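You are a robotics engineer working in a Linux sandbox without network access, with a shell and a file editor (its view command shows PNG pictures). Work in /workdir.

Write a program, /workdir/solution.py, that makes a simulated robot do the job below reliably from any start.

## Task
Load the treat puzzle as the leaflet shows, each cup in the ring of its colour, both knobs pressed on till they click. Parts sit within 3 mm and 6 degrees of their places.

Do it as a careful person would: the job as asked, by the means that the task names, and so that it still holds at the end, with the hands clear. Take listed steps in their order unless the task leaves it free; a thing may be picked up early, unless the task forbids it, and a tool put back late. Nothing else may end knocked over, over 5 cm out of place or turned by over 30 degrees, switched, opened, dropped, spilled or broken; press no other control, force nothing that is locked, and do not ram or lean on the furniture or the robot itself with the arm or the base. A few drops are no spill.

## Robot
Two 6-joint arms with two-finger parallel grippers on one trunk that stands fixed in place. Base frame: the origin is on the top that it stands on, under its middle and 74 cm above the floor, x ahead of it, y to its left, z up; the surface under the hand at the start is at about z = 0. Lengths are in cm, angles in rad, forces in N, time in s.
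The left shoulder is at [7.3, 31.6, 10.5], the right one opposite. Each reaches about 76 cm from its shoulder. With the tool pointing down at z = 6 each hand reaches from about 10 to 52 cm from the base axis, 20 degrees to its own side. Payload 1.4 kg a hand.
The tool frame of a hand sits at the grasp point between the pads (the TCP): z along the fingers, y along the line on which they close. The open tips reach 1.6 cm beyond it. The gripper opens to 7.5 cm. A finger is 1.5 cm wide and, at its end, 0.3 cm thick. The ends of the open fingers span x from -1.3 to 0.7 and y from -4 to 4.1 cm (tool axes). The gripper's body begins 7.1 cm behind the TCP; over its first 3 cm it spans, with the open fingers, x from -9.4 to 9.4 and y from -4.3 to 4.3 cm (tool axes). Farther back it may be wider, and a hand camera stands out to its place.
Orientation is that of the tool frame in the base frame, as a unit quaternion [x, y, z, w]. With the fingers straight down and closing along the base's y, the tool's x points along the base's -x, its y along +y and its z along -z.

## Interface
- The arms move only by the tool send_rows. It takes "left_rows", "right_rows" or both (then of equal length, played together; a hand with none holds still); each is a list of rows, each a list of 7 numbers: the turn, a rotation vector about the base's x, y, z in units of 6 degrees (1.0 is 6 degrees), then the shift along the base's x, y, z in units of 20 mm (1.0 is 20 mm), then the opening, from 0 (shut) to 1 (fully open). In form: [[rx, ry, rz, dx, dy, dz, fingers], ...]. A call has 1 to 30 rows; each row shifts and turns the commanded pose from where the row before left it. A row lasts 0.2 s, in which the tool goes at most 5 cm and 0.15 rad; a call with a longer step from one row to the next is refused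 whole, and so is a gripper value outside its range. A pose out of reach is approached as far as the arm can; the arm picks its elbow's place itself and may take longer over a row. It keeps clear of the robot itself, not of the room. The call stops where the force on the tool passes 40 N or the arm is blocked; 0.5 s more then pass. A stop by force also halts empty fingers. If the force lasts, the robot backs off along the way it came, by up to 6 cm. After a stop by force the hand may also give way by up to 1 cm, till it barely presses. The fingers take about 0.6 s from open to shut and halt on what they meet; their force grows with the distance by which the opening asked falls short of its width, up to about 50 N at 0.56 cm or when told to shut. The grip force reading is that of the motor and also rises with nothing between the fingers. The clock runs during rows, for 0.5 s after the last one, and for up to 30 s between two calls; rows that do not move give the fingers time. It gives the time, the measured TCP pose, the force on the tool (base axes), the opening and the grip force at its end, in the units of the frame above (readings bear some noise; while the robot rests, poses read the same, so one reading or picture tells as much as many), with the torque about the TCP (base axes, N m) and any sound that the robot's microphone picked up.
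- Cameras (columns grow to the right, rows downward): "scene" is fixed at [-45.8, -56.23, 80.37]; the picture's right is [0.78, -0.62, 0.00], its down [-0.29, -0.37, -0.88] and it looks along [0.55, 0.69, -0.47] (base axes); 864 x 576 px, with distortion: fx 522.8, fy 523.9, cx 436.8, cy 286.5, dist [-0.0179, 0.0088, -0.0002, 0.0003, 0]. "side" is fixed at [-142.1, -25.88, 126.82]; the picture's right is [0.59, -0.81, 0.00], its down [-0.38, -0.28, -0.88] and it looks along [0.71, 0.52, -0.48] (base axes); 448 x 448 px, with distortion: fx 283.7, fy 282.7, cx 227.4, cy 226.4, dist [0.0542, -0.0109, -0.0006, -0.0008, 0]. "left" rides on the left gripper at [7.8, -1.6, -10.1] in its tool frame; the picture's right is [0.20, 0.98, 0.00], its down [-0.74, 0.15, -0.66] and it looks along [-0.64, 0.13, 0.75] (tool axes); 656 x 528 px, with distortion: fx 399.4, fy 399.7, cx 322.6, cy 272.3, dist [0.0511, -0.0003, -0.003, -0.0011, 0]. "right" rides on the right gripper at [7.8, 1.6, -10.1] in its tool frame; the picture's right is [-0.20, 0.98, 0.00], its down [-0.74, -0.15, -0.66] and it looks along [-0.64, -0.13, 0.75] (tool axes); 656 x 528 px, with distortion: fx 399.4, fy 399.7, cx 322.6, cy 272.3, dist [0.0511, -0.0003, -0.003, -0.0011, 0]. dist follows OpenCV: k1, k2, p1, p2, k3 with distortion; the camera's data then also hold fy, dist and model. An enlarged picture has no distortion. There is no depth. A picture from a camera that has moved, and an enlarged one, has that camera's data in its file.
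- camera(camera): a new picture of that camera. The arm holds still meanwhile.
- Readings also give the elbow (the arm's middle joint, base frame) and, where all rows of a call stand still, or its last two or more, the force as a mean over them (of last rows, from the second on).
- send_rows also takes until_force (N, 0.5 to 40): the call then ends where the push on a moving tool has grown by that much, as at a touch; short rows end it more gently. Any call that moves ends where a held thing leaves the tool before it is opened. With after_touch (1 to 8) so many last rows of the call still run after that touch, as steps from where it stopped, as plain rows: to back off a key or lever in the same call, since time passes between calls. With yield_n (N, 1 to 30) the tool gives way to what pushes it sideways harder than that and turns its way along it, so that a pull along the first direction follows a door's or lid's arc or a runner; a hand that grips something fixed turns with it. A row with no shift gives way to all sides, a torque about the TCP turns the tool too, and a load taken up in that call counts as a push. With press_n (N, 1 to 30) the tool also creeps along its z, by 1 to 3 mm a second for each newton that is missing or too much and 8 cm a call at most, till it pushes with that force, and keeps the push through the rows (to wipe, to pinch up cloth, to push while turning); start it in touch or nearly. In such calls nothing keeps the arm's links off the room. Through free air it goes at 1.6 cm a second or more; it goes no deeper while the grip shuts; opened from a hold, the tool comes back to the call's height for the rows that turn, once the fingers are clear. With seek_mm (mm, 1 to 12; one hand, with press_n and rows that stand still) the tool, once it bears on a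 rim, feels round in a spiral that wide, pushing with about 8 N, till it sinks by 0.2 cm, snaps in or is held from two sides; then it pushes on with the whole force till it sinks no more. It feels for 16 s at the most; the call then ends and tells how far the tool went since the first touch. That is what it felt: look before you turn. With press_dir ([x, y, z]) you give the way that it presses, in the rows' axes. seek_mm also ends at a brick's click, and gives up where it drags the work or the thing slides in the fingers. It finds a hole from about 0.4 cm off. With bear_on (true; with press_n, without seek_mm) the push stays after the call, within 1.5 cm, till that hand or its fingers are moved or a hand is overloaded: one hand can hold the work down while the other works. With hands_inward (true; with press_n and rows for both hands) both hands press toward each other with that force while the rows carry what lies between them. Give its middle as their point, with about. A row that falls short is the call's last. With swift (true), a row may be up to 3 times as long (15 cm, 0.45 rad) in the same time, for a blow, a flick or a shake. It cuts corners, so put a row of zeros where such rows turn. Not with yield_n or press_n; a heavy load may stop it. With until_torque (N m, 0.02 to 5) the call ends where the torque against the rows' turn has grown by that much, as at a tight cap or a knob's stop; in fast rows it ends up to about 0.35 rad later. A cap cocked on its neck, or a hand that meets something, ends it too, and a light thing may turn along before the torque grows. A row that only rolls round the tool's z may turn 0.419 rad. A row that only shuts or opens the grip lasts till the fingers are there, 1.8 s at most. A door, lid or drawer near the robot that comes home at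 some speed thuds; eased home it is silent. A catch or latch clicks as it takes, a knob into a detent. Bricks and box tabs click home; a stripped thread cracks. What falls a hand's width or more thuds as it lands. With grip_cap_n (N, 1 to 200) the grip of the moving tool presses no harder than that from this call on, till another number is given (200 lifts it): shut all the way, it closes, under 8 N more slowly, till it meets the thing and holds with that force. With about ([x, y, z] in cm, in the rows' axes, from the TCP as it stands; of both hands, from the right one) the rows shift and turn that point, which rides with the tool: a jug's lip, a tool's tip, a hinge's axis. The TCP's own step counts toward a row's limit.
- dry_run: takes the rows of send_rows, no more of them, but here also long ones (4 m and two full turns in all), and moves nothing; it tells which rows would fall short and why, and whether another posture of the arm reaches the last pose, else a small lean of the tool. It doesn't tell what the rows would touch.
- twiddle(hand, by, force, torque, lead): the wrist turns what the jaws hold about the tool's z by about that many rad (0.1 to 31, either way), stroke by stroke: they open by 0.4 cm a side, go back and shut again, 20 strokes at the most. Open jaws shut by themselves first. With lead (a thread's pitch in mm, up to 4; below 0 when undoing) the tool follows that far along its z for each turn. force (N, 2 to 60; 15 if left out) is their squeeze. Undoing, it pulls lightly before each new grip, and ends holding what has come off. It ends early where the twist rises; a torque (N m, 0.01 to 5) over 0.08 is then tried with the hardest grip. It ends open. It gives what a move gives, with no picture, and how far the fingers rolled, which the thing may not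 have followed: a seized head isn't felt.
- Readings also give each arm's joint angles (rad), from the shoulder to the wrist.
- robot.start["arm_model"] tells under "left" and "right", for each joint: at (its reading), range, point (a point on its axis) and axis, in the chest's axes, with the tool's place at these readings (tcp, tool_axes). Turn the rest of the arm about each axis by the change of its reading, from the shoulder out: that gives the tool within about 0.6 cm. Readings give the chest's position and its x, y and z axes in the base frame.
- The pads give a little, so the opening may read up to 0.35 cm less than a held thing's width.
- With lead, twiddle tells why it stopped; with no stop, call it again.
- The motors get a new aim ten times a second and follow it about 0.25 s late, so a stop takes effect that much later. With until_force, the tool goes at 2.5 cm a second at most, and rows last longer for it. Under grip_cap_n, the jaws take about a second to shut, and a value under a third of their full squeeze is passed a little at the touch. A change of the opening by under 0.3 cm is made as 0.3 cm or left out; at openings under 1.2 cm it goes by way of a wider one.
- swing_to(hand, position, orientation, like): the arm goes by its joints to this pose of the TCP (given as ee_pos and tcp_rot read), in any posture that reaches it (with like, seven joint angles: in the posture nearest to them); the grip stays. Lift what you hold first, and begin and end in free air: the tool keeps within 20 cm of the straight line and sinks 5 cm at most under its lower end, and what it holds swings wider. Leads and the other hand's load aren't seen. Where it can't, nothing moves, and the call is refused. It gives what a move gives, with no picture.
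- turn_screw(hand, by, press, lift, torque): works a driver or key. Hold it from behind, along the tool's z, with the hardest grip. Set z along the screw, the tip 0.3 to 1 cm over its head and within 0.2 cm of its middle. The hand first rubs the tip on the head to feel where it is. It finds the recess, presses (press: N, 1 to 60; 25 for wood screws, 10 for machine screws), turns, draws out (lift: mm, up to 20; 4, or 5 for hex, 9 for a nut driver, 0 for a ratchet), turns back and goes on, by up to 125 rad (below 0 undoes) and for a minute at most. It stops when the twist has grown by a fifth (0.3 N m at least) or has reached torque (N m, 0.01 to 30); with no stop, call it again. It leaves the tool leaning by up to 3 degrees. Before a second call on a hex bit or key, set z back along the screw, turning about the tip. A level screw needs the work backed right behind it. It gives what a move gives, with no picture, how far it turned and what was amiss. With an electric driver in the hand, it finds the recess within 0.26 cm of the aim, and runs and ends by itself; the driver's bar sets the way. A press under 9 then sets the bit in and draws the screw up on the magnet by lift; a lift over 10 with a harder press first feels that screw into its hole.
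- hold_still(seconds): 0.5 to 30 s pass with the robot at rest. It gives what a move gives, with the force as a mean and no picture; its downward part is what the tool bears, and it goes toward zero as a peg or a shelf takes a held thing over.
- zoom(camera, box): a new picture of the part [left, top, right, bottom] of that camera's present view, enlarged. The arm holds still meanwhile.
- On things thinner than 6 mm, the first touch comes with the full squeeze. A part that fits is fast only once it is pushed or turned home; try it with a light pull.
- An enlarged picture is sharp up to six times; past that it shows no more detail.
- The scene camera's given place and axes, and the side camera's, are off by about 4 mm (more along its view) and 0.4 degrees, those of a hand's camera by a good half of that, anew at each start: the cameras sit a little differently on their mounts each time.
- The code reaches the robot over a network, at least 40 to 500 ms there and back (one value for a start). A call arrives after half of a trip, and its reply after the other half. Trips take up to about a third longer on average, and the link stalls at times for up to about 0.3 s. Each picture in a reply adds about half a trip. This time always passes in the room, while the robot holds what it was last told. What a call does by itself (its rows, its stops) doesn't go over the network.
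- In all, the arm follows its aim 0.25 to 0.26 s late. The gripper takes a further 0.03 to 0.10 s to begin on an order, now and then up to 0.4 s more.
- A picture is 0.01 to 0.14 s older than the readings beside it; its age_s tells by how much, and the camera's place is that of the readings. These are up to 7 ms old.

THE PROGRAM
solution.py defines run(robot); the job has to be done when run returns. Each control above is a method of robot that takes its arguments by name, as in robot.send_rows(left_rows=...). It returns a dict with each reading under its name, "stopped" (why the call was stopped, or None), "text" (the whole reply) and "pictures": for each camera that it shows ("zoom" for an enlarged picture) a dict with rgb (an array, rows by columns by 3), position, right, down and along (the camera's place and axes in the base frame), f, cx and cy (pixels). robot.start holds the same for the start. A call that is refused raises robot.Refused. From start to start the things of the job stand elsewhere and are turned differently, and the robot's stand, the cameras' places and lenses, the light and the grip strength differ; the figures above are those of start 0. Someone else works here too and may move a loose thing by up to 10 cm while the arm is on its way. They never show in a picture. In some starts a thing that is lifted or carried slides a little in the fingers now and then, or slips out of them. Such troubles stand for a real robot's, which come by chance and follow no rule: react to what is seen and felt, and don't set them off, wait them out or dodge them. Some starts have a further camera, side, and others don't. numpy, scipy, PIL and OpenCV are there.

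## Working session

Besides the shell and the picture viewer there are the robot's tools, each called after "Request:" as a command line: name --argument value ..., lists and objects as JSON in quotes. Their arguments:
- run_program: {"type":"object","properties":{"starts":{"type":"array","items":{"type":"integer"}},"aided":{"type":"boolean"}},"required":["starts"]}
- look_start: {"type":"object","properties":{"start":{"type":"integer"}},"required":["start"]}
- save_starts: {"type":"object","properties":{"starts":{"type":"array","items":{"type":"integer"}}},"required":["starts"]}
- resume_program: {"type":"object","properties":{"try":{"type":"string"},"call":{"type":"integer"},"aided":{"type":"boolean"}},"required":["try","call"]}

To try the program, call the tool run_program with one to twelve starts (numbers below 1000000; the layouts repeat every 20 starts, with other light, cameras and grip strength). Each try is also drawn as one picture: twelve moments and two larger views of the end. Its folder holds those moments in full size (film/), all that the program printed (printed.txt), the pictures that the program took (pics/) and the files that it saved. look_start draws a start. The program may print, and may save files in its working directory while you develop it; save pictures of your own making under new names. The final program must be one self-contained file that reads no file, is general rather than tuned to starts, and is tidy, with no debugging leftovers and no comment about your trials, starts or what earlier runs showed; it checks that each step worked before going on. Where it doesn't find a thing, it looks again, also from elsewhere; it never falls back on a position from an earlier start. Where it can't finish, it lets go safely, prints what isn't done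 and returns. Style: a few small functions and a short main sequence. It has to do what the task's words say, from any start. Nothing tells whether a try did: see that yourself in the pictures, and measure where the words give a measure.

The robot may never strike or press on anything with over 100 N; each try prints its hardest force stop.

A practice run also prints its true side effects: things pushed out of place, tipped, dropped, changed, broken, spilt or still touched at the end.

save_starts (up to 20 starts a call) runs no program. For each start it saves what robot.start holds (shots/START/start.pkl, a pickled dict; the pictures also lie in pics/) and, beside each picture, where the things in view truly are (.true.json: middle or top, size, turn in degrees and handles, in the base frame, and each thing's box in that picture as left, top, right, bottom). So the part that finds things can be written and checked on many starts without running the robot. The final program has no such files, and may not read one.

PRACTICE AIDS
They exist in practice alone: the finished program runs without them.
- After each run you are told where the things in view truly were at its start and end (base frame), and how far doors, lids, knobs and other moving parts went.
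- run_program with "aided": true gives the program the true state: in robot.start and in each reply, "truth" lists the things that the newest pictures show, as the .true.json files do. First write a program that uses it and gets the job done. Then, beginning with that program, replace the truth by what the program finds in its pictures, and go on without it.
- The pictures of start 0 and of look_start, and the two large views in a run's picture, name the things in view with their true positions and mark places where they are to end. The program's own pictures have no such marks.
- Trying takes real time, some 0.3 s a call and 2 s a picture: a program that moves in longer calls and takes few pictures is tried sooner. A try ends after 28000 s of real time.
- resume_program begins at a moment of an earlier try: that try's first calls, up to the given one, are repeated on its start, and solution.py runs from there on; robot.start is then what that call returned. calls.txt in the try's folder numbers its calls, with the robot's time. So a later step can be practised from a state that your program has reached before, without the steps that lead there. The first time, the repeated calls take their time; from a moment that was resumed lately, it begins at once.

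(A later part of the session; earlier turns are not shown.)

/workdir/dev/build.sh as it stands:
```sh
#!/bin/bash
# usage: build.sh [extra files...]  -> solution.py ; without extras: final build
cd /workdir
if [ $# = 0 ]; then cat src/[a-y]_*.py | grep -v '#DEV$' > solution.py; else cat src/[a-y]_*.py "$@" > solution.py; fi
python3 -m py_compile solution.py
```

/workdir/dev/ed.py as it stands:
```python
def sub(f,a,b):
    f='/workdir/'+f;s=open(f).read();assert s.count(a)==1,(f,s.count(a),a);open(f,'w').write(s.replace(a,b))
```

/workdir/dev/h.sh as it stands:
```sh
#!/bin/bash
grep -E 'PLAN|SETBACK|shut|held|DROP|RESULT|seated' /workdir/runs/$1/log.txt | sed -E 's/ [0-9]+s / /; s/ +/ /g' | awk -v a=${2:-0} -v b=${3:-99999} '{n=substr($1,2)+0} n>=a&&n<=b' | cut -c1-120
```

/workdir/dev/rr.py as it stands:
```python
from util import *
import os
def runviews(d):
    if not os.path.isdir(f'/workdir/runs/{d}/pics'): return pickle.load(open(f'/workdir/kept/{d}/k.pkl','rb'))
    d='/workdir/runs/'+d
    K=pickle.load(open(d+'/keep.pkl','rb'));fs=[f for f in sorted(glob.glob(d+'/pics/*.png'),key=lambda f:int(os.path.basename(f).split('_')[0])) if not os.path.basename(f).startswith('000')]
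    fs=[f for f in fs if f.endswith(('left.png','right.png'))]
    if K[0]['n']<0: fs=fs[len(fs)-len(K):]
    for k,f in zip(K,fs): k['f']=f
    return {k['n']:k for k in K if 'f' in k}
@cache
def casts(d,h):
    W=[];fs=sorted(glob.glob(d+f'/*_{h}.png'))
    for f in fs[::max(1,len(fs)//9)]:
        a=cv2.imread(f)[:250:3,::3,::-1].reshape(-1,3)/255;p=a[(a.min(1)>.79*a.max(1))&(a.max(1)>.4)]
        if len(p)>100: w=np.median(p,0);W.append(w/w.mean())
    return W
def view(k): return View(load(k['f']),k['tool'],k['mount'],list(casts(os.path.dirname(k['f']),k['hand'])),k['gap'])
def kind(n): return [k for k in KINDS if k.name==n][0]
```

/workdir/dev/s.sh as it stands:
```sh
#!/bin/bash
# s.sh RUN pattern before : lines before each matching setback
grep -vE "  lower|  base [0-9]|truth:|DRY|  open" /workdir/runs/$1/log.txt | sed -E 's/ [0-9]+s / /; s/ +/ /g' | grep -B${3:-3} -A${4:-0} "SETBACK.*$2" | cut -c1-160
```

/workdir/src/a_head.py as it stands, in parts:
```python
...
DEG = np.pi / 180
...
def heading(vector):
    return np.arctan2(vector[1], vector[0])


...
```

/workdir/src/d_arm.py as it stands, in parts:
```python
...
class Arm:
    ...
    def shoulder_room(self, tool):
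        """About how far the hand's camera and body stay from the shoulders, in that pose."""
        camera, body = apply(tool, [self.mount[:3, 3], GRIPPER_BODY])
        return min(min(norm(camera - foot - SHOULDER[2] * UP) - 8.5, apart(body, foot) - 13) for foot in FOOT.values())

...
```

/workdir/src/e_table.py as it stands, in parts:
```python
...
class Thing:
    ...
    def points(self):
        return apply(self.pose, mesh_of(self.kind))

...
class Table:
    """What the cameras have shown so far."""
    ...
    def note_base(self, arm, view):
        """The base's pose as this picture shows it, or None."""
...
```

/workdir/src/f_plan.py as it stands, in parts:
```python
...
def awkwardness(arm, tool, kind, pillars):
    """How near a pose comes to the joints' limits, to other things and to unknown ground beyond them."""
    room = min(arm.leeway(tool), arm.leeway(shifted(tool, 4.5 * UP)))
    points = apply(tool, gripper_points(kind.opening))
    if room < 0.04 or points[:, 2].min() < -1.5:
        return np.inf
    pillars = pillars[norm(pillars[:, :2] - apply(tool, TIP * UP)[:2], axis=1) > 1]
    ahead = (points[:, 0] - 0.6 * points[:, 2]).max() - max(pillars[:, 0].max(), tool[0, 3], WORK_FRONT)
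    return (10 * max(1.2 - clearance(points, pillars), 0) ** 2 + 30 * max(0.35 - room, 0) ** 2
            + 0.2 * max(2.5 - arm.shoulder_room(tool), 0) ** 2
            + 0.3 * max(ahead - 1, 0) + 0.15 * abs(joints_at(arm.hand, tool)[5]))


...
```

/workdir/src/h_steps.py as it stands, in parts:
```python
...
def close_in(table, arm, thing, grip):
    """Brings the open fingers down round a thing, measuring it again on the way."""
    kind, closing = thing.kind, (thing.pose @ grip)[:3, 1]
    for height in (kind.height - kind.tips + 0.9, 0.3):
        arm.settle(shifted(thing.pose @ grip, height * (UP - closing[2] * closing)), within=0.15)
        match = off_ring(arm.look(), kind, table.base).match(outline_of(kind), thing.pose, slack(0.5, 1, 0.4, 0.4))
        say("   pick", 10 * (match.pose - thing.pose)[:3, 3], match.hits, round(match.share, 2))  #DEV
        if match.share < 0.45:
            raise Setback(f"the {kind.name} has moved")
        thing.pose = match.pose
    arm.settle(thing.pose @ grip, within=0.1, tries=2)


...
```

View /tmp/a.png

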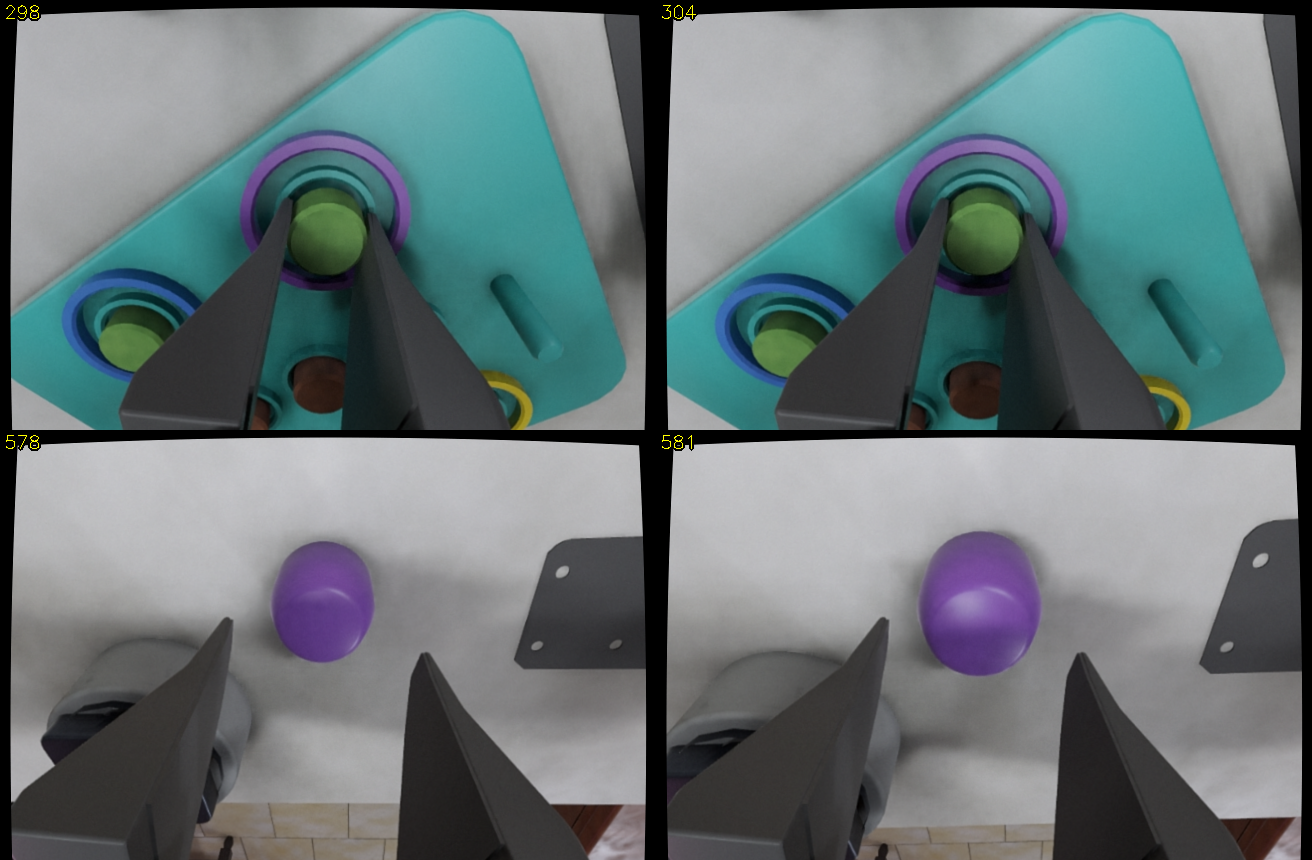

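```bash
cd /workdir/dev; grep -h "  open " ../runs/0[34][034]_*/log.txt | sed -E 's/.*\[(.*)\].*/\1/' | python3 -c "
import sys,numpy as np
a=np.loadtxt(sys.stdin);print(len(a));print(np.percentile(a,[0,1,5,25,50,75,95,99,100],axis=0).T.round(1))"
grep -c STRAIN ../runs/0[234][034]_*/log.txt | grep -v ":0" | sed 's/.*runs.//; s/.log.txt//' | tr '\n' ' '; echo; grep -H STRAIN ../runs/0[234][034]_*/log.txt | grep -vE "41[469]/" | sed -E 's/.*start([0-9]+).log.txt:/\1 /; s/ [0-9]+s / /; s/ +/ /g' | awk '{gsub(/[][]/,""); if ($NF>8||$NF<-8) print}' | head -40; cat t3.py | head -30
```

```text
549
[[-2.2 -1.4 -0.9 -0.5 -0.1  0.3  0.9  1.7  2.1]
 [-1.8 -1.2 -0.8 -0.3  0.   0.4  0.8  1.7  3.3]
 [-5.4 -2.  -1.1 -0.4  0.   0.4  1.7  2.8  5.4]]
024_start203:1 033_start301:1 033_start310:1 033_start317:6 033_start319:2 034_start409:1 034_start414:9 034_start416:21 034_start419:3 040_start501:1 040_start503:2 040_start509:1 040_start514:2 
301 #383 STRAIN  -0.4 2. -15.3 0.2 2. 9.8
317 #297 STRAIN  1.5 -2.3 -17.3  1. 1.4 10.5
317 #358 STRAIN -14.6 -21. -26.2 0.9 0.5 8.5
317 #647 STRAIN  -0.7 0.7 -15.1 -1.3 -1.7 9.1
409 #501 STRAIN  -1.3 3. -16.5 -0.2 -1.3 9.6
509 #519 STRAIN  -2.4 5.1 -14.4 -0.5 -0.1 8.6
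514 #582 STRAIN  -4.2 2.6 -14.9  1.8 -3. 10.8
514 #583 STRAIN  -2.9 2.1 -29.4  1.6 -1.9 14.5
from util import *
import time
def layout(s):
    T={}
    for c in ['scene','left','right','side']:
        for t in json.load(open(f'../shots/{s}/pics/000_{c}.true.json'))['things']: T[(t['name'],tuple(t['centre']))]=t
    tb=Table();cups=list(CUPS);np.random.default_rng(s).shuffle(cups)
    for (n,_),t in T.items():
        if n=='puzzle base': tb.base=tpose(t)
        k={'liver treat':LIVER,'mint treat':MINT,'lock knob':KNOB,'bone cover':BONE}.get(n) or (cups.pop() if n=='hiding cup' else None)
        if k: tb.loose.append(Thing(k,tpose(t)))
    return tb

def arms(rng=None):
    o=[]
    for h in FOOT:
        a=Arm.__new__(Arm);a.hand=h;a.mount=pose((7.8,-1.6 if h=='left' else 1.6,-10.1));a.can_pass=lambda *s:True;a.error=np.zeros(3) if rng is None else np.r_[rng.normal(size=2)*.04,-.5];o.append(a)
    return o
def best(tb,A,k,seat):
    b=Bench.__new__(Bench);b.table=copy(tb);b.arms={a.hand:a for a in A};b.rest=lambda h:None
    try: return plan(b,k,seat)
    except Setback: return None
def show(c): return 'NONE' if c is None else f"{c.arm.hand[0]}{c.cost:.1f}"+(f"t{np.degrees(np.arcsin(c.takes[0][1][2,0])):.0f}" if abs(c.takes[0][1][2,0])>.01 else '')+'R'*(not c.direct)
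if __name__=='__main__':
  for s in range(20):
    tb=layout(s);o='';t0=time.time();A=arms(np.random.default_rng(s))
    for k,seat in STEPS:
        if tb.of_kind(k):
            c=best(tb,A,k,seat);t=c.thing if c else tb.of_kind(k)[0];tb.loose.remove(t);tb.vacated.append(t)
            if not c or c.cost>1.5: o+=k.name[:2]+':'+show(c)+' '
```

```bash
cd /workdir/dev; export OMP_NUM_THREADS=1; python3 t3.py > /tmp/t3a.txt 2>&1 &
cd /workdir/dev; sleep 3; python3 - <<'E'
from ed import sub
sub('src/h_steps.py','within=0.1, tries=2)','within=0.1, tries=3)')
sub('src/f_plan.py','''            + 0.2 * max(2.5 - arm.shoulder_room(tool), 0) ** 2
''','''            + 0.2 * max(2.5 - arm.shoulder_room(tool), 0) ** 2 + 0.08 * max(10 - trunk_room, 0) ** 2
''')
sub('src/f_plan.py','''    return (10 * max(1.2''','''    trunk_room = norm(points[:, :2], axis=1).min()
    return (10 * max(1.2''')
sub('src/f_plan.py','''"""How near a pose comes to the joints' limits, to other things and to unknown ground beyond them."""''','''"""How near a pose comes to the joints' limits, the robot itself, other things and unknown ground beyond them."""''')
E
export OMP_NUM_THREADS=1; python3 t3.py > /tmp/t3b.txt 2>&1; wait; paste -d'|' /tmp/t3a.txt /tmp/t3b.txt; ./s.sh 033_start317 "" 5 0 | grep -B6 -A1 "#35[89]" | cut -c1-140
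```

```text
0 bo:r4.0t-31 bl:r2.9t16  11s|0 bo:r4.0t-31 ye:r2.0R bl:r2.9t16  11s
1 bo:r3.9t16  6s|1 bo:r3.9t16  6s
2 bo:r1.8t-16 re:r2.0t-24  5s|2 bo:r1.8t-16 re:r2.1t-24  5s
3 bo:r3.9t-24 re:l1.8t-24 pu:l2.1t-24  6s|3 bo:r3.9t-24 re:l1.8t-24 pu:l2.2t-24  6s
4 bo:r3.7t-31  10s|4 bo:r3.7t-31  10s
5 bo:r2.8t-24 bl:r2.3t-24  4s|5 bo:r2.8t-24 bl:r2.3t-24 pu:l2.3t-8  4s
6 bo:l1.6t-16  5s|6 bo:l1.6t-16 pu:l2.2t-8  5s
7 bo:r5.1t-8R ye:r2.0t-24  6s|7 bo:r5.1t-8R ye:r2.0t-24  6s
8 bo:r1.8t-16 bl:l1.6t-24  4s|8 bo:r1.8t-16 bl:l1.6t-24  4s
9 bo:r1.9t-8  5s|9 bo:r1.9t-8  5s
10 bo:r1.8t-16 bl:r1.8t-16 pu:l1.7t-16  5s|10 bo:r1.8t-16 bl:r1.8t-16 pu:l1.7t-16  5s
11 bo:r2.4t-16 pu:r2.6t-24  5s|11 bo:r2.4t-16 pu:r2.6t-24  5s
12  4s|12  5s
13 bo:r3.1  11s|13 bo:r3.1  11s
14 bo:l3.5t-16 kn:l3.4  11s|14 bo:l3.5t-16 pu:l2.8 kn:l3.4  11s
15 li:l1.6t8 bo:r1.6t-16 pu:r2.7t-24  5s|15 li:l1.6t8 bo:r1.6t-16 pu:r2.7t-24  5s
16 kn:l1.8t-16  3s|16 kn:l1.8t-16  3s
17 bo:r4.4t16 ye:r2.1t-24  6s|17 bo:r4.4t16 ye:r2.1t-24  6s
18 mi:l1.7t-16 bo:r1.5t-16 bl:r2.7R  9s|18 mi:l1.7t-16 bo:r1.5t-16 bl:r2.8R  9s
19 bo:r3.7t-31 re:r2.4t-8R pu:l2.3t-24  10s|19 bo:r3.7t-31 re:r2.4t-8R pu:l2.3t-24  10s
```

```bash
cd /workdir/dev; awk 'length>120 && !/#DEV/ {print FILENAME": "FNR}' ../src/*.py; ./build.sh dev/hooks.py
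```

```text
(no output)
```

Request:
run_program --starts '[600,602,605,606,607,608,609,611,613,614,615,617]'

```text
start 600: the program ran to its end; ended at 1022 s after 732 calls; force stops 0; side effects: none; picture: runs/041_start600/film.png
truly, at the start (base frame, cm): puzzle base middle [31.4, 13.5, 2.9], turned -168.0 degrees; mint treat middle [36.6, 50.8, 1.6], turned 28.0 degrees; liver treat middle [23.8, 51.2, 1.6], turned 75.0 degrees; mint treat middle [20.4, 42.2, 1.6], turned -16.0 degrees; liver treat middle [27.1, 35.2, 1.6], turned 59.0 degrees; mint treat middle [30.6, 52.5, 1.6], turned -38.0 degrees; liver treat middle [37.0, 34.3, 1.6], turned -103.0 degrees; mint treat middle [25.6, 43.2, 1.6], turned -128.0 degrees; hiding cup middle [30.1, -12.0, 2.7], turned -90.0 degrees; hiding cup middle [29.3, -18.4, 2.7], turned -13.0 degrees; hiding cup middle [8.9, -7.2, 1.9], turned 41.0 degrees; hiding cup middle [13.3, -20.2, 1.9], turned 121.0 degrees; bone cover middle [38.4, -17.1, 2.1], turned -90.0 degrees; lock knob middle [41.8, 48.9, 2.1], turned 153.0 degrees; lock knob middle [21.5, 35.3, 2.1], turned 82.0 degrees; treat parts board middle [30.7, 43.3, 0.6], turned -95.0 degrees
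truly, at the end (base frame, cm): puzzle base middle [31.4, 13.5, 2.9], turned -168.0 degrees; mint treat middle [28.3, 6.1, 2.6], turned 8.0 degrees; liver treat middle [31.4, 13.5, 2.6], turned 26.0 degrees; mint treat middle [34.4, 21.0, 2.6], turned -155.0 degrees; liver treat middle [35.6, 14.5, 2.6], turned -66.0 degrees; mint treat middle [25.6, 19.0, 2.6], turned -119.0 degrees; liver treat middle [27.1, 12.6, 2.6], turned -108.0 degrees; mint treat middle [37.4, 8.0, 2.6], turned -105.0 degrees; hiding cup middle [37.2, 8.2, 3.7], turned 100.0 degrees; hiding cup middle [34.5, 21.0, 3.7], turned -1.0 degrees; hiding cup middle [25.5, 19.1, 3.7], turned 126.0 degrees; hiding cup middle [28.3, 6.2, 3.7], turned 57.0 degrees; bone cover middle [31.4, 13.5, 3.1], turned -168.0 degrees; lock knob middle [22.8, 11.7, 5.7], turned 42.0 degrees; lock knob middle [40.0, 15.4, 5.7], turned -86.0 degrees; treat parts board middle [30.7, 43.3, 0.6], turned -95.0 degrees
Setback: the red cup needs another grip
Setback: the red cup needs another grip
Setback: the red cup needs another grip
The puzzle is loaded.

start 602: the program ran to its end; ended at 1051 s after 593 calls; force stops 0; side effects: none; picture: runs/041_start602/film.png
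truly, at the start (base frame, cm): puzzle base middle [20.9, 9.2, 2.9], turned -100.0 degrees; mint treat middle [38.3, 39.0, 1.6], turned -134.0 degrees; liver treat middle [36.2, 32.5, 1.6], turned 96.0 degrees; mint treat middle [23.9, 27.4, 1.6], turned 129.0 degrees; liver treat middle [26.6, 32.7, 1.6], turned 12.0 degrees; mint treat middle [42.8, 21.3, 0.8], turned -65.0 degrees; liver treat middle [30.7, 30.2, 1.6], turned -90.0 degrees; mint treat middle [23.3, 38.0, 1.6], turned -90.0 degrees; hiding cup middle [30.6, -12.6, 2.7], turned 143.0 degrees; hiding cup middle [28.6, -25.4, 2.7], turned 73.0 degrees; hiding cup middle [13.9, -11.7, 1.9], turned -118.0 degrees; hiding cup middle [20.8, -24.5, 2.7], turned 29.0 degrees; bone cover middle [37.3, -23.1, 2.1], turned -98.0 degrees; lock knob middle [28.9, 37.4, 2.1], turned -149.0 degrees; cup parts board middle [29.6, -21.9, 0.6], turned -98.0 degrees; treat parts board middle [30.5, 38.0, 0.6], turned -90.0 degrees
truly, at the end (base frame, cm): puzzle base middle [20.9, 9.2, 2.9], turned -100.0 degrees; mint treat middle [13.6, 5.9, 2.6], turned 157.0 degrees; liver treat middle [20.8, 9.2, 2.6], turned 43.0 degrees; mint treat middle [28.2, 12.5, 2.6], turned -15.0 degrees; liver treat middle [20.0, 4.8, 2.6], turned -88.0 degrees; mint treat middle [26.6, 3.4, 2.6], turned -134.0 degrees; liver treat middle [21.7, 13.5, 2.6], turned -143.0 degrees; mint treat middle [15.3, 14.9, 2.6], turned -160.0 degrees; hiding cup middle [28.3, 12.5, 3.7], turned -151.0 degrees; hiding cup middle [15.3, 14.9, 3.7], turned -15.0 degrees; hiding cup middle [13.6, 5.9, 3.7], turned -72.0 degrees; hiding cup middle [26.6, 3.4, 3.7], turned -163.0 degrees; bone cover middle [20.9, 9.2, 3.1], turned -100.0 degrees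; lock knob middle [19.3, 0.5, 5.7], turned -36.0 degrees; lock knob middle [22.5, 17.9, 5.7], turned 123.0 degrees; treat parts board middle [30.5, 38.0, 0.6], turned -90.0 degrees
Setback: the mint treat has moved
The puzzle is loaded.

start 605: the program ran to its end; ended at 971 s after 546 calls; force stops 0; side effects: none; picture: runs/041_start605/film.png
truly, at the start (base frame, cm): puzzle base middle [27.8, 12.7, 2.9], turned 12.0 degrees; mint treat middle [38.5, 44.4, 1.6], turned 65.0 degrees; liver treat middle [32.8, 42.4, 1.6], turned -62.0 degrees; mint treat middle [35.6, 37.4, 1.6], turned -160.0 degrees; liver treat middle [29.4, 50.1, 1.6], turned -22.0 degrees; mint treat middle [25.6, 43.8, 1.6], turned -56.0 degrees; liver treat middle [37.8, 26.1, 0.8], turned -78.0 degrees; mint treat middle [18.1, 50.5, 1.6], turned 165.0 degrees; hiding cup middle [26.0, -9.7, 2.7], turned -64.0 degrees; hiding cup middle [29.0, -18.3, 2.7], turned 100.0 degrees; hiding cup middle [13.6, -5.7, 1.9], turned -134.0 degrees; hiding cup middle [5.9, -7.9, 1.9], turned 177.0 degrees; bone cover middle [38.3, -14.0, 2.1], turned -90.0 degrees; lock knob middle [33.4, 32.9, 2.1], turned -5.0 degrees; lock knob middle [17.4, 34.6, 2.1], turned -120.0 degrees; treat parts board middle [27.8, 42.1, 0.6], turned -90.0 degrees
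truly, at the end (base frame, cm): puzzle base middle [27.8, 12.7, 2.9], turned 12.0 degrees; mint treat middle [31.0, 20.2, 2.6], turned -119.0 degrees; liver treat middle [32.1, 13.7, 2.6], turned -82.0 degrees; mint treat middle [33.7, 7.1, 2.6], turned -118.0 degrees; liver treat middle [27.9, 12.6, 2.6], turned -101.0 degrees; mint treat middle [22.0, 18.2, 2.6], turned -119.0 degrees; liver treat middle [23.4, 11.9, 2.6], turned -172.0 degrees; mint treat middle [24.6, 5.2, 2.6], turned 146.0 degrees; hiding cup middle [22.0, 18.3, 3.7], turned -67.0 degrees; hiding cup middle [24.6, 5.2, 3.7], turned 142.0 degrees; hiding cup middle [33.7, 7.1, 3.7], turned -123.0 degrees; hiding cup middle [31.0, 20.2, 3.7], turned 69.0 degrees; bone cover middle [27.8, 12.7, 3.1], turned -169.0 degrees; lock knob middle [19.2, 10.9, 5.7], turned -25.0 degrees; lock knob middle [36.4, 14.5, 5.7], turned 26.0 degrees; treat parts board middle [27.8, 42.1, 0.6], turned -90.0 degrees
Setback: the liver treat has moved
The puzzle is loaded.

start 606: the program ran to its end; ended at 1027 s after 588 calls; force stops 0; side effects: none; picture: runs/041_start606/film.png
truly, at the start (base frame, cm): puzzle base middle [34.4, 26.2, 2.9], turned -91.0 degrees; mint treat middle [35.1, 44.2, 1.6], turned -110.0 degrees; liver treat middle [23.2, 44.3, 1.6], turned 142.0 degrees; mint treat middle [33.4, 50.1, 1.6], turned 80.0 degrees; liver treat middle [28.2, 43.5, 1.6], turned 36.0 degrees; mint treat middle [27.8, 50.6, 1.6], turned 23.0 degrees; liver treat middle [41.2, 47.6, 1.6], turned -135.0 degrees; mint treat middle [20.0, 54.8, 1.6], turned 36.0 degrees; hiding cup middle [26.8, 5.3, 2.7], turned -5.0 degrees; hiding cup middle [30.2, -9.0, 2.7], turned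 -90.0 degrees; hiding cup middle [10.0, 0.4, 1.9], turned 156.0 degrees; hiding cup middle [7.7, -8.9, 1.9], turned -135.0 degrees; bone cover middle [38.3, -4.0, 2.1], turned -90.0 degrees; lock knob middle [20.1, 60.1, 2.1], turned -114.0 degrees; lock knob middle [21.9, 49.0, 2.1], turned -171.0 degrees; treat parts board middle [30.5, 53.0, 0.6], turned -90.0 degrees
truly, at the end (base frame, cm): puzzle base middle [34.4, 26.2, 2.9], turned -91.0 degrees; mint treat middle [27.8, 21.7, 2.6], turned -121.0 degrees; liver treat middle [34.3, 21.9, 2.6], turned -123.0 degrees; mint treat middle [40.9, 21.5, 2.6], turned 39.0 degrees; liver treat middle [34.5, 26.1, 2.6], turned -50.0 degrees; mint treat middle [41.1, 30.7, 2.6], turned -116.0 degrees; liver treat middle [34.6, 30.6, 2.6], turned 152.0 degrees; mint treat middle [27.8, 31.0, 2.6], turned -65.0 degrees; hiding cup middle [41.1, 30.7, 3.7], turned 15.0 degrees; hiding cup middle [27.8, 31.0, 3.7], turned -49.0 degrees; hiding cup middle [27.7, 21.7, 3.7], turned -94.0 degrees; hiding cup middle [40.8, 21.5, 3.7], turned -6.0 degrees; bone cover middle [34.4, 26.3, 3.1], turned -91.0 degrees; lock knob middle [34.6, 35.0, 5.7], turned 162.0 degrees; lock knob middle [34.2, 17.4, 5.7], turned -166.0 degrees; treat parts board middle [30.5, 53.0, 0.6], turned -90.0 degrees
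The puzzle is loaded.

start 607: the program ran to its end; ended at 933 s after 568 calls; force stops 0; side effects: none; picture: runs/041_start607/film.png
truly, at the start (base frame, cm): puzzle base middle [29.3, 15.5, 2.9], turned 9.0 degrees; mint treat middle [35.8, 49.2, 1.6], turned 23.0 degrees; liver treat middle [37.4, 39.8, 1.6], turned 114.0 degrees; mint treat middle [32.6, 32.4, 1.6], turned 6.0 degrees; liver treat middle [31.0, 49.4, 1.6], turned -86.0 degrees; mint treat middle [26.9, 39.0, 1.6], turned -48.0 degrees; liver treat middle [23.0, 44.0, 1.6], turned 15.0 degrees; mint treat middle [37.3, 44.2, 1.6], turned -165.0 degrees; hiding cup middle [27.8, -9.0, 2.7], turned -124.0 degrees; hiding cup middle [31.2, -18.2, 2.7], turned -93.0 degrees; hiding cup middle [11.7, -16.6, 1.9], turned 133.0 degrees; hiding cup middle [14.5, -6.5, 1.9], turned -177.0 degrees; bone cover middle [39.5, -13.6, 2.1], turned -93.0 degrees; lock knob middle [23.6, 49.4, 2.1], turned -86.0 degrees; lock knob middle [26.4, 31.6, 2.1], turned 122.0 degrees; treat parts board middle [31.5, 42.4, 0.6], turned -86.0 degrees
truly, at the end (base frame, cm): puzzle base middle [29.3, 15.5, 2.9], turned 9.0 degrees; mint treat middle [25.8, 8.3, 2.6], turned 44.0 degrees; hiding cup middle [23.8, 21.3, 3.7], turned -116.0 degrees; hiding cup middle [25.7, 8.2, 3.7], turned -57.0 degrees; hiding cup middle [34.9, 9.6, 3.7], turned -25.0 degrees; hiding cup middle [32.8, 22.7, 3.7], turned 177.0 degrees; bone cover middle [29.4, 15.5, 3.1], turned -171.0 degrees; lock knob middle [20.6, 14.2, 5.7], turned -154.0 degrees; lock knob middle [38.0, 16.8, 5.7], turned -6.0 degrees; treat parts board middle [31.5, 42.4, 0.6], turned -86.0 degrees; mane ring middle [21.3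, -40.7, -18.6], turned -90.0 degrees; poodle neck middle [33.0, -41.3, -17.6], turned -90.0 degrees; cup parts board middle [31.7, -13.2, 0.6], turned -93.0 degrees; poodle tail middle [40.5, -41.3, -17.4], turned -90.0 degrees; head parts board middle [30.5, -32.5, -19.6], turned -90.0 degrees; puzzle leaflet middle [58.4, 17.6, 13.3], turned -84.0 degrees
The puzzle is loaded.

start 608: the program ran to its end; ended at 923 s after 584 calls; force stops 0; side effects: none; picture: runs/041_start608/film.png
truly, at the start (base frame, cm): puzzle base middle [30.0, 6.8, 2.9], turned 1.0 degrees; mint treat middle [38.8, 40.6, 1.6], turned 0.0 degrees; liver treat middle [39.5, 28.9, 1.6], turned 37.0 degrees; mint treat middle [34.1, 25.0, 1.6], turned 175.0 degrees; liver treat middle [20.2, 36.1, 1.6], turned 15.0 degrees; mint treat middle [28.1, 36.5, 1.6], turned 92.0 degrees; liver treat middle [34.6, 33.4, 1.6], turned -50.0 degrees; mint treat middle [20.2, 31.1, 1.6], turned 1.0 degrees; hiding cup middle [29.5, -18.3, 2.7], turned -82.0 degrees; hiding cup middle [31.1, -28.2, 2.7], turned -82.0 degrees; hiding cup middle [20.7, -15.9, 2.7], turned -128.0 degrees; hiding cup middle [22.6, -31.9, 2.7], turned 51.0 degrees; bone cover middle [38.4, -22.1, 2.1], turned -82.0 degrees; lock knob middle [29.4, 25.6, 2.1], turned -65.0 degrees; treat parts board middle [29.4, 33.4, 0.6], turned -90.0 degrees; cup parts board middle [30.7, -23.2, 0.6], turned -82.0 degrees
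truly, at the end (base frame, cm): puzzle base middle [30.0, 6.8, 2.9], turned 1.0 degrees; mint treat middle [25.6, 0.1, 2.6], turned -26.0 degrees; liver treat middle [25.7, 6.7, 2.6], turned -3.0 degrees; mint treat middle [34.7, 0.3, 2.6], turned 150.0 degrees; mint treat middle [34.4, 13.5, 2.6], turned 7.0 degrees; liver treat middle [30.0, 6.8, 2.6], turned -76.0 degrees; mint treat middle [25.2, 13.3, 2.6], turned -83.0 degrees; hiding cup middle [25.2, 13.2, 3.7], turned -53.0 degrees; hiding cup middle [25.6, 0.0, 3.7], turned -22.0 degrees; hiding cup middle [34.8, 0.2, 3.7], turned -82.0 degrees; hiding cup middle [34.6, 13.4, 3.7], turned 156.0 degrees; bone cover middle [30.0, 6.8, 3.1], turned 1.0 degrees; lock knob middle [38.8, 7.0, 5.7], turned 156.0 degrees; lock knob middle [21.2, 6.6, 5.7], turned -80.0 degrees; treat parts board middle [29.4, 33.4, 0.6], turned -90.0 degrees; cup parts board middle [30.7, -23.2, 0.6], turned -82.0 degrees
Setback: the mint treat has moved
The puzzle is loaded.

start 609: the program ran to its end; ended at 870 s after 588 calls; force stops 0; side effects: none; picture: runs/041_start609/film.png
truly, at the start (base frame, cm): puzzle base middle [21.6, 10.0, 2.9], turned -178.0 degrees; mint treat middle [37.7, 43.4, 1.6], turned -89.0 degrees; liver treat middle [40.3, 35.8, 1.6], turned -156.0 degrees; mint treat middle [32.2, 39.4, 1.6], turned -100.0 degrees; liver treat middle [21.1, 30.5, 1.6], turned 8.0 degrees; mint treat middle [34.0, 32.4, 1.6], turned -3.0 degrees; liver treat middle [21.2, 43.8, 1.6], turned -100.0 degrees; mint treat middle [20.5, 37.5, 1.6], turned -124.0 degrees; hiding cup middle [29.0, -11.4, 2.7], turned -47.0 degrees; hiding cup middle [32.2, -26.1, 2.7], turned 177.0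 degrees; hiding cup middle [4.0, -11.0, 1.9], turned -53.0 degrees; hiding cup middle [22.0, -14.0, 2.7], turned -178.0 degrees; bone cover middle [39.1, -17.5, 2.1], turned -88.0 degrees; lock knob middle [26.5, 25.8, 2.1], turned 55.0 degrees; lock knob middle [20.4, 25.0, 2.1], turned 159.0 degrees; treat parts board middle [30.8, 35.7, 0.6], turned -89.0 degrees
truly, at the end (base frame, cm): puzzle base middle [21.6, 10.0, 2.9], turned -178.0 degrees; hiding cup middle [26.3, 3.5, 3.7], turned 0.0 degrees; hiding cup middle [26.1, 16.7, 3.7], turned -135.0 degrees; hiding cup middle [16.8, 16.6, 3.7], turned 39.0 degrees; hiding cup middle [17.2, 3.2, 3.7], turned -145.0 degrees; bone cover middle [21.6, 10.0, 3.1], turned -178.0 degrees; lock knob middle [30.4, 10.3, 5.7], turned -62.0 degrees; lock knob middle [12.8, 9.8, 5.7], turned 102.0 degrees; treat parts board middle [30.8, 35.7, 0.6], turned -89.0 degrees; cup parts board middle [31.3, -17.8, 0.6], turned -88.0 degrees; poodle body middle [23.0, 55.3, -13.9], turned -90.0 degrees; head parts board middle [30.5, -37.5, -19.6], turned -90.0 degrees; topknot middle [21.3, -29.7, -18.3], turned -90.0 degrees; pink gift box left front ear middle [22.3, 28.6, -20.3], turned to -0.0 degrees (shut 90.0, open 0.0); leg parts board middle [30.5, 55.5, -19.6], turned -90.0 degrees; pink gift box front wall middle [22.2, 17.5, -20.3], turned to 0.0 degrees (shut 90.0, open 0.0)
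truly, parts that move: pink gift box right front ear turns from 90 (shut) to 0 (open) degrees: -0 at the start, -0 to -0 on the way, -0 at the end; pink gift box left front ear turns from 90 (shut) to 0 (open) degrees: -0 at the start, -0 to -0 on the way, -0 at the end; pink gift box front wall turns from 90 (shut) to 0 (open) degrees: 0 at the start, 0 to 0 on the way, 0 at the end
Setback: the mint treat has moved
The puzzle is loaded.

start 611: the program ran to its end; ended at 1180 s after 729 calls; force stops 0; side effects: none; picture: runs/041_start611/film.png
truly, at the start (base frame, cm): puzzle base middle [21.5, 13.8, 2.9], turned 89.0 degrees; mint treat middle [41.1, 43.8, 1.6], turned -139.0 degrees; liver treat middle [45.6, 20.3, 0.8], turned 132.0 degrees; mint treat middle [40.3, 35.7, 1.6], turned -3.0 degrees; liver treat middle [22.5, 36.1, 1.6], turned -146.0 degrees; mint treat middle [33.6, 42.4, 1.6], turned 8.0 degrees; liver treat middle [27.4, 34.5, 1.6], turned -9.0 degrees; mint treat middle [23.3, 43.0, 1.6], turned -90.0 degrees; hiding cup middle [26.7, -14.1, 2.7], turned 89.0 degrees; hiding cup middle [32.0, -21.2, 2.7], turned -83.0 degrees; hiding cup middle [11.3, -14.7, 1.9], turned -30.0 degrees; hiding cup middle [24.3, -22.2, 2.7], turned -83.0 degrees; bone cover middle [39.4, -15.3, 2.1], turned -83.0 degrees; lock knob middle [25.9, 48.2, 2.1], turned 74.0 degrees; lock knob middle [37.1, 50.7, 2.1], turned 134.0 degrees; treat parts board middle [30.5, 43.0, 0.6], turned -90.0 degrees
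truly, at the end (base frame, cm): puzzle base middle [27.9, 16.4, 2.9], turned 87.0 degrees; mint treat middle [21.5, 21.3, 2.6], turned 112.0 degrees; liver treat middle [28.1, 20.8, 2.6], turned 128.0 degrees; mint treat middle [21.1, 12.0, 2.6], turned -53.0 degrees; liver treat middle [28.0, 16.3, 2.6], turned 106.0 degrees; mint treat middle [34.3, 11.5, 2.6], turned 48.0 degrees; liver treat middle [27.7, 11.9, 2.6], turned 17.0 degrees; mint treat middle [34.7, 20.6, 2.6], turned 116.0 degrees; hiding cup middle [21.0, 12.0, 3.7], turned 86.0 degrees; hiding cup middle [34.3, 11.4, 3.7], turned -71.0 degrees; hiding cup middle [34.8, 20.7, 3.7], turned -94.0 degrees; hiding cup middle [21.4, 21.2, 3.7], turned 29.0 degrees; bone cover middle [28.0, 16.3, 3.1], turned -93.0 degrees; lock knob middle [27.5, 7.6, 5.7], turned 84.0 degrees; lock knob middle [28.3, 25.1, 5.7], turned -4.0 degrees; treat parts board middle [30.5, 43.0, 0.6], turned -90.0 degrees
Setback: the purple cup needs another grip
The puzzle is loaded.

start 613: the program ran to its end; ended at 910 s after 541 calls; force stops 0; side effects: none; picture: runs/041_start613/film.png
truly, at the start (base frame, cm): puzzle base middle [26.7, 9.8, 2.9], turned -23.0 degrees; mint treat middle [37.5, 45.5, 1.6], turned -90.0 degrees; liver treat middle [38.8, 32.5, 1.6], turned 117.0 degrees; mint treat middle [36.2, 27.6, 1.6], turned -68.0 degrees; liver treat middle [32.5, 46.2, 1.6], turned -33.0 degrees; mint treat middle [30.9, 39.3, 1.6], turned -139.0 degrees; liver treat middle [30.7, 30.2, 1.6], turned -90.0 degrees; mint treat middle [20.7, 40.9, 1.6], turned -67.0 degrees; hiding cup middle [28.3, -11.7, 2.7], turned -86.0 degrees; hiding cup middle [31.1, -23.0, 2.7], turned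 -13.0 degrees; hiding cup middle [8.9, -10.9, 1.9], turned 11.0 degrees; hiding cup middle [23.9, -23.2, 2.7], turned 113.0 degrees; bone cover middle [39.0, -19.8, 2.1], turned -93.0 degrees; lock knob middle [40.1, 39.1, 2.1], turned 157.0 degrees; lock knob middle [24.8, 31.9, 2.1], turned 18.0 degrees; treat parts board middle [30.5, 38.0, 0.6], turned -90.0 degrees
truly, at the end (base frame, cm): puzzle base middle [26.7, 9.8, 2.9], turned -22.0 degrees; hiding cup middle [25.0, 17.7, 3.7], turned -105.0 degrees; hiding cup middle [19.9, 5.5, 3.7], turned 28.0 degrees; hiding cup middle [28.5, 1.9, 3.7], turned 22.0 degrees; hiding cup middle [33.4, 14.1, 3.7], turned -179.0 degrees; bone cover middle [26.7, 9.8, 3.1], turned -22.0 degrees; lock knob middle [34.9, 6.5, 5.7], turned 106.0 degrees; lock knob middle [18.6, 13.2, 5.7], turned -32.0 degrees; treat parts board middle [30.5, 38.0, 0.6], turned -90.0 degrees; cup parts board middle [31.2, -19.3, 0.6], turned -93.0 degrees; poodle neck middle [33.0, -46.3, -17.6], turned -90.0 degrees; mane ring middle [21.3, -45.7, -18.6], turned -90.0 degrees; head parts board middle [30.5, -37.5, -19.6], turned -90.0 degrees; leg parts board middle [30.5, 55.5, -19.6], turned -90.0 degrees
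The puzzle is loaded.

start 614: the program ran to its end; ended at 1213 s after 950 calls; force stops 0; side effects: none; picture: runs/041_start614/film.png
truly, at the start (base frame, cm): puzzle base middle [24.4, 28.0, 2.9], turned -178.0 degrees; mint treat middle [39.8, 62.8, 1.6], turned -146.0 degrees; liver treat middle [40.5, 53.0, 1.6], turned 48.0 degrees; mint treat middle [41.5, 36.0, 0.8], turned -46.0 degrees; liver treat middle [20.0, 62.5, 1.6], turned 163.0 degrees; mint treat middle [32.6, 47.3, 1.6], turned -101.0 degrees; liver treat middle [35.7, 57.3, 1.6], turned 8.0 degrees; mint treat middle [21.0, 52.4, 1.6], turned 173.0 degrees; hiding cup middle [20.3, 11.2, 1.9], turned -152.0 degrees; hiding cup middle [32.0, -6.1, 2.7], turned 10.0 degrees; hiding cup middle [9.3, 1.4, 1.9], turned -25.0 degrees; hiding cup middle [7.4, -9.8, 1.9], turned 66.0 degrees; bone cover middle [39.3, -2.7, 2.1], turned -87.0 degrees; lock knob middle [25.0, 61.6, 2.1], turned -118.0 degrees; lock knob middle [26.4, 43.6, 2.1], turned -27.0 degrees; treat parts board middle [31.4, 53.7, 0.6], turned -86.0 degrees
truly, at the end (base frame, cm): puzzle base middle [24.4, 28.0, 2.9], turned -178.0 degrees; mint treat middle [20.1, 21.3, 2.6], turned -114.0 degrees; liver treat middle [24.4, 28.1, 2.6], turned -71.0 degrees; mint treat middle [29.4, 21.5, 2.6], turned -46.0 degrees; liver treat middle [20.0, 27.9, 2.6], turned 143.0 degrees; mint treat middle [28.8, 34.8, 2.6], turned 141.0 degrees; liver treat middle [28.8, 28.2, 2.6], turned -36.0 degrees; mint treat middle [19.5, 34.4, 2.6], turned 70.0 degrees; hiding cup middle [29.3, 21.5, 3.7], turned -1.0 degrees; hiding cup middle [28.7, 34.8, 3.7], turned 87.0 degrees; hiding cup middle [19.6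, 34.4, 3.7], turned 126.0 degrees; hiding cup middle [20.1, 21.2, 3.7], turned 8.0 degrees; bone cover middle [24.4, 28.0, 3.1], turned 2.0 degrees; lock knob middle [15.6, 27.7, 5.7], turned -146.0 degrees; lock knob middle [33.2, 28.4, 5.7], turned -159.0 degrees; treat parts board middle [31.3, 53.7, 0.6], turned -86.0 degrees
Setback: the liver treat has not stayed in its seat
Setback: the mint treat does not go in
Setback: something is in the hand's way
The puzzle is loaded.

start 615: the program ran to its end; ended at 1003 s after 616 calls; force stops 0; side effects: none; picture: runs/041_start615/film.png
truly, at the start (base frame, cm): puzzle base middle [20.1, 9.6, 2.9], turned 11.0 degrees; mint treat middle [35.6, 47.8, 1.6], turned -33.0 degrees; liver treat middle [32.3, 36.5, 1.6], turned -2.0 degrees; mint treat middle [32.9, 29.6, 1.6], turned 44.0 degrees; liver treat middle [17.1, 28.7, 1.6], turned 147.0 degrees; mint treat middle [23.9, 45.3, 1.6], turned -113.0 degrees; liver treat middle [38.8, 23.9, 0.8], turned -23.0 degrees; mint treat middle [18.0, 35.3, 1.6], turned -7.0 degrees; hiding cup middle [24.3, -9.5, 2.7], turned -21.0 degrees; hiding cup middle [23.7, -27.5, 2.7], turned -95.0 degrees; hiding cup middle [2.2, -13.7, 1.9], turned 85.0 degrees; hiding cup middle [18.3, -20.3, 2.7], turned 118.0 degrees; bone cover middle [33.3, -19.0, 2.1], turned -90.0 degrees; lock knob middle [18.3, 40.5, 2.1], turned -9.0 degrees; lock knob middle [22.2, 29.8, 2.1], turned 60.0 degrees; treat parts board middle [25.5, 38.0, 0.6], turned -90.0 degrees
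truly, at the end (base frame, cm): puzzle base middle [20.1, 9.6, 2.9], turned 11.0 degrees; hiding cup middle [14.3, 15.3, 3.7], turned -72.0 degrees; hiding cup middle [16.9, 2.2, 3.7], turned -34.0 degrees; hiding cup middle [25.9, 4.1, 3.7], turned -176.0 degrees; hiding cup middle [23.4, 17.0, 3.7], turned 116.0 degrees; bone cover middle [20.1, 9.6, 3.1], turned -169.0 degrees; lock knob middle [11.5, 7.9, 5.7], turned -118.0 degrees; lock knob middle [28.8, 11.4, 5.7], turned -108.0 degrees; treat parts board middle [25.5, 38.0, 0.6], turned -90.0 degrees; cup parts board middle [25.5, -19.0, 0.6], turned -90.0 degrees; poodle head middle [26.0, -35.1, -17.1], turned -90.0 degrees; head parts board middle [25.5, -37.5, -19.6], turned -90.0 degrees; poodle ear middle [35.5, -34.5, -17.8], turned -90.0 degrees; topknot middle [16.3, -29.7, -18.3], turned -90.0 degrees; carbon cartridge middle [45.9, -28.3, -18.8], turned -90.0 degrees
Setback: the red cup is not where it was seen
Setback: the base is not where it was seen
The puzzle is loaded.

start 617: the program ran to its end; ended at 790 s after 600 calls; force stops 0; side effects: none; picture: runs/041_start617/film.png
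truly, at the start (base frame, cm): puzzle base middle [29.3, 15.7, 2.9], turned 5.0 degrees; mint treat middle [32.3, 32.0, 1.6], turned -110.0 degrees; liver treat middle [41.6, 46.2, 1.6], turned 77.0 degrees; mint treat middle [23.0, 42.2, 1.6], turned -100.0 degrees; liver treat middle [36.6, 46.7, 1.6], turned -31.0 degrees; mint treat middle [30.2, 46.3, 1.6], turned -179.0 degrees; liver treat middle [32.6, 37.4, 1.6], turned 71.0 degrees; mint treat middle [37.5, 39.6, 1.6], turned 4.0 degrees; hiding cup middle [30.0, -9.0, 2.7], turned -90.0 degrees; hiding cup middle [24.3, -23.6, 2.7], turned -89.0 degrees; hiding cup middle [22.5, -10.9, 2.7], turned 58.0 degrees; hiding cup middle [13.7, -15.7, 1.9], turned 19.0 degrees; bone cover middle [38.3, -14.0, 2.1], turned -90.0 degrees; lock knob middle [41.5, 35.1, 2.1], turned -17.0 degrees; lock knob middle [24.2, 35.3, 2.1], turned 131.0 degrees; treat parts board middle [31.4, 42.3, 0.6], turned -84.0 degrees
truly, at the end (base frame, cm): puzzle base middle [35.9, 11.2, 2.9], turned 11.0 degrees; mint treat middle [41.6, 5.7, 2.6], turned -101.0 degrees; liver treat middle [40.2, 12.0, 2.6], turned 41.0 degrees; mint treat middle [39.1, 18.5, 2.6], turned 119.0 degrees; liver treat middle [35.9, 11.3, 2.6], turned -81.0 degrees; mint treat middle [30.1, 16.9, 2.6], turned 115.0 degrees; liver treat middle [31.6, 10.5, 2.6], turned 21.0 degrees; mint treat middle [32.5, 3.9, 2.6], turned 44.0 degrees; hiding cup middle [30.0, 17.0, 3.7], turned -81.0 degrees; hiding cup middle [32.6, 3.8, 3.7], turned -32.0 degrees; hiding cup middle [41.6, 5.7, 3.7], turned 86.0 degrees; hiding cup middle [39.1, 18.6, 3.7], turned -2.0 degrees; bone cover middle [35.9, 11.3, 3.1], turned -169.0 degrees; lock knob middle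 [27.2, 9.6, 5.7], turned -38.0 degrees; lock knob middle [44.5, 12.9, 5.7], turned 19.0 degrees; treat parts board middle [31.4, 42.3, 0.6], turned -84.0 degrees
The puzzle is loaded.
```

```bash
cd /workdir/dev; for r in 611 617; do ./h.sh 041_start$r 0 110 | grep -E "PLAN|SETB"; python3 - <<E
from rr import *
R=runviews('041_start$r');tb=Table()
for n in list(R)[:8]:
    k=R[n]
    class A: sightings=4;tool=k['tool'];hand=k['hand'];learn_level=lambda b:None
    b=tb.note_base(A,view(k))
    if b is not None: print(n,k['hand'],k['tool'][:3,3].round(0),b[:3,3].round(1),round(heading(b[:,0])/DEG))
E
done; ./s.sh 041_start614 "" 9 0 | grep -vE "sight| miss" | cut -c1-130; ./h.sh 041_start614 | grep -B1 -E "shut \[.* -[3-9]\.[0-9]*\]";  ./s.sh 041_start615 "" 3 2 | cut -c1-130
```

```text
#20 PLAN liver treat True left 0.1 tilt 0 [27.6 33.9 3.6] 15 [27.4 11.5 4. ] 41 tilt 0
#49 PLAN liver treat True left 0.1 tilt 0 [22.8 34.9 3.4] 30 [27.7 15.4 4. ] -79 tilt 0
#77 PLAN liver treat True left 0.3 tilt 0 [45. 18.7 2.1] -75 [27.8 19.6 4. ] -79 tilt 0
6 left [22.  4. 13.] [20.8 11.7 -0.5] 88
10 right [17.  1. 12.] [26.9 15.  -0.3] 86
14 left [14. 15. 13.] [26.6 14.4 -0. ] 86
18 left [22. 22. 13.] [27.8 16.   0.1] 86
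22 left [27. 34. 10.] [27.7 16.5 -0.6] 86
34 left [27. 12. 10.] [27.7 15.4  0.1] 86
#16 PLAN liver treat True left -0.1 tilt 0 [32.9 37.4 3.2] 15 [30.9 10.5 4. ] -36 tilt 0
#46 PLAN liver treat True left 0.2 tilt -8 [36.5 46.7 3.3] 30 [35.7 10.9 4.1] -21 tilt -8
#76 PLAN liver treat True left 0.4 tilt -8 [41. 46.2 3.3] 30 [40.1 11.7 4.1] -6 tilt -8
6 left [22.  4. 13.] [36.4 10.4  0.3] 9
10 right [29.  0. 13.] [36.1 11.4  0.2] 12
14 left [33. 24. 12.] [35.3 11.2 -0.3] 9
30 left [31. 11. 10.] [35.9 10.8  0. ] 9
33 left [32. 10.  5.] [36.  10.9 -0. ] 9
#137 seated? [ 0.5 -0.1 -0.4]
#141 RESULT liver treat [-5.1 -4.8 0. ] 64 0.89
#141 SETBACK the liver treat has not stayed in its seat
--
#317 seated? [-0.7 1.2 4.5]
#320 held [-0. -0. -0.] [-0. -0. 0.] 31 32 0.94 
#320 seen left 
#333 seated? [-0.3 0.8 4.5]
#333 SETBACK the mint treat does not go in
--
#486 STRAIN [ -1.9 1. -15.5] [-0.2 0.6 -0.4]
#487 STRAIN [ -2. 1.1 -15.6] [ 0.2 0.3 -0.7]
#488 STRAIN [ -2. 1.2 -15.7] [-0.2 0.6 -1.1]
#489 STRAIN [ -2.5 1. -16.4] [-0.3 -0.8 -0.5]
#490 STRAIN [ -2.5 1.2 -18.1] [ 0.5 0. -0.1]
#491 STRAIN [ -2.7 1.2 -21.1] [ 0.1 0.8 -0.4]
#492 STRAIN [ -2.9 1.2 -24. ] [ 0.5 0.7 -0.7]
#493 STRAIN [ -3.2 1.3 -27. ] [-0.5 -0.3 0.2]
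#494 SETBACK something is in the hand's way
#247 PLAN mint treat True left 0.3 tilt 0 [41. 36. 2.7] 75 [29.2 21.6 4. ] 77 tilt 0
#258 shut [-2.6 -0.3 -3.7] 2.43
--
#285 PLAN mint treat True left 0.5 tilt 8 [38.6 64.1 3.8] -60 [20.2 21.1 4.1] 47 tilt 8
#300 shut [-3.4 0.3 -5.6] 2.48
#321 seen right purp[ 18.5 -20.2 0.3] red [ 23.5 -27.6 0.7]
#323 PLAN red cup True right -0.2 tilt 0 [ 23.6 -27.6 3.4] 0 [16.8 2.1 4.5] 72 tilt 0
#325 seen right red [ 30. -24.8 -0.1]
#325 SETBACK the red cup is not where it was seen
#329 seen right red [ 29.9 -24.8 -0.1]
#331 PLAN red cup True right -0.2 tilt 0 [ 29.9 -24.8 2.6] 15 [16.8 2.1 4.5] 72 tilt 0
--
#460 shut [ 0.4 -0.1 -0. ] 4.62
#464 held [-0.4 -0.1 -0.4] [-0. -0. 0.] 42 42 0.81 
#464 seen right knob[21.7 31. 1.8] knob[18.2 42. 1.9]
#464 SETBACK the base is not where it was seen
#478 seen right purp[ 18.4 -19. 0.7]
#481 LOOK left [24. 9.] [21.4 12. ]
```

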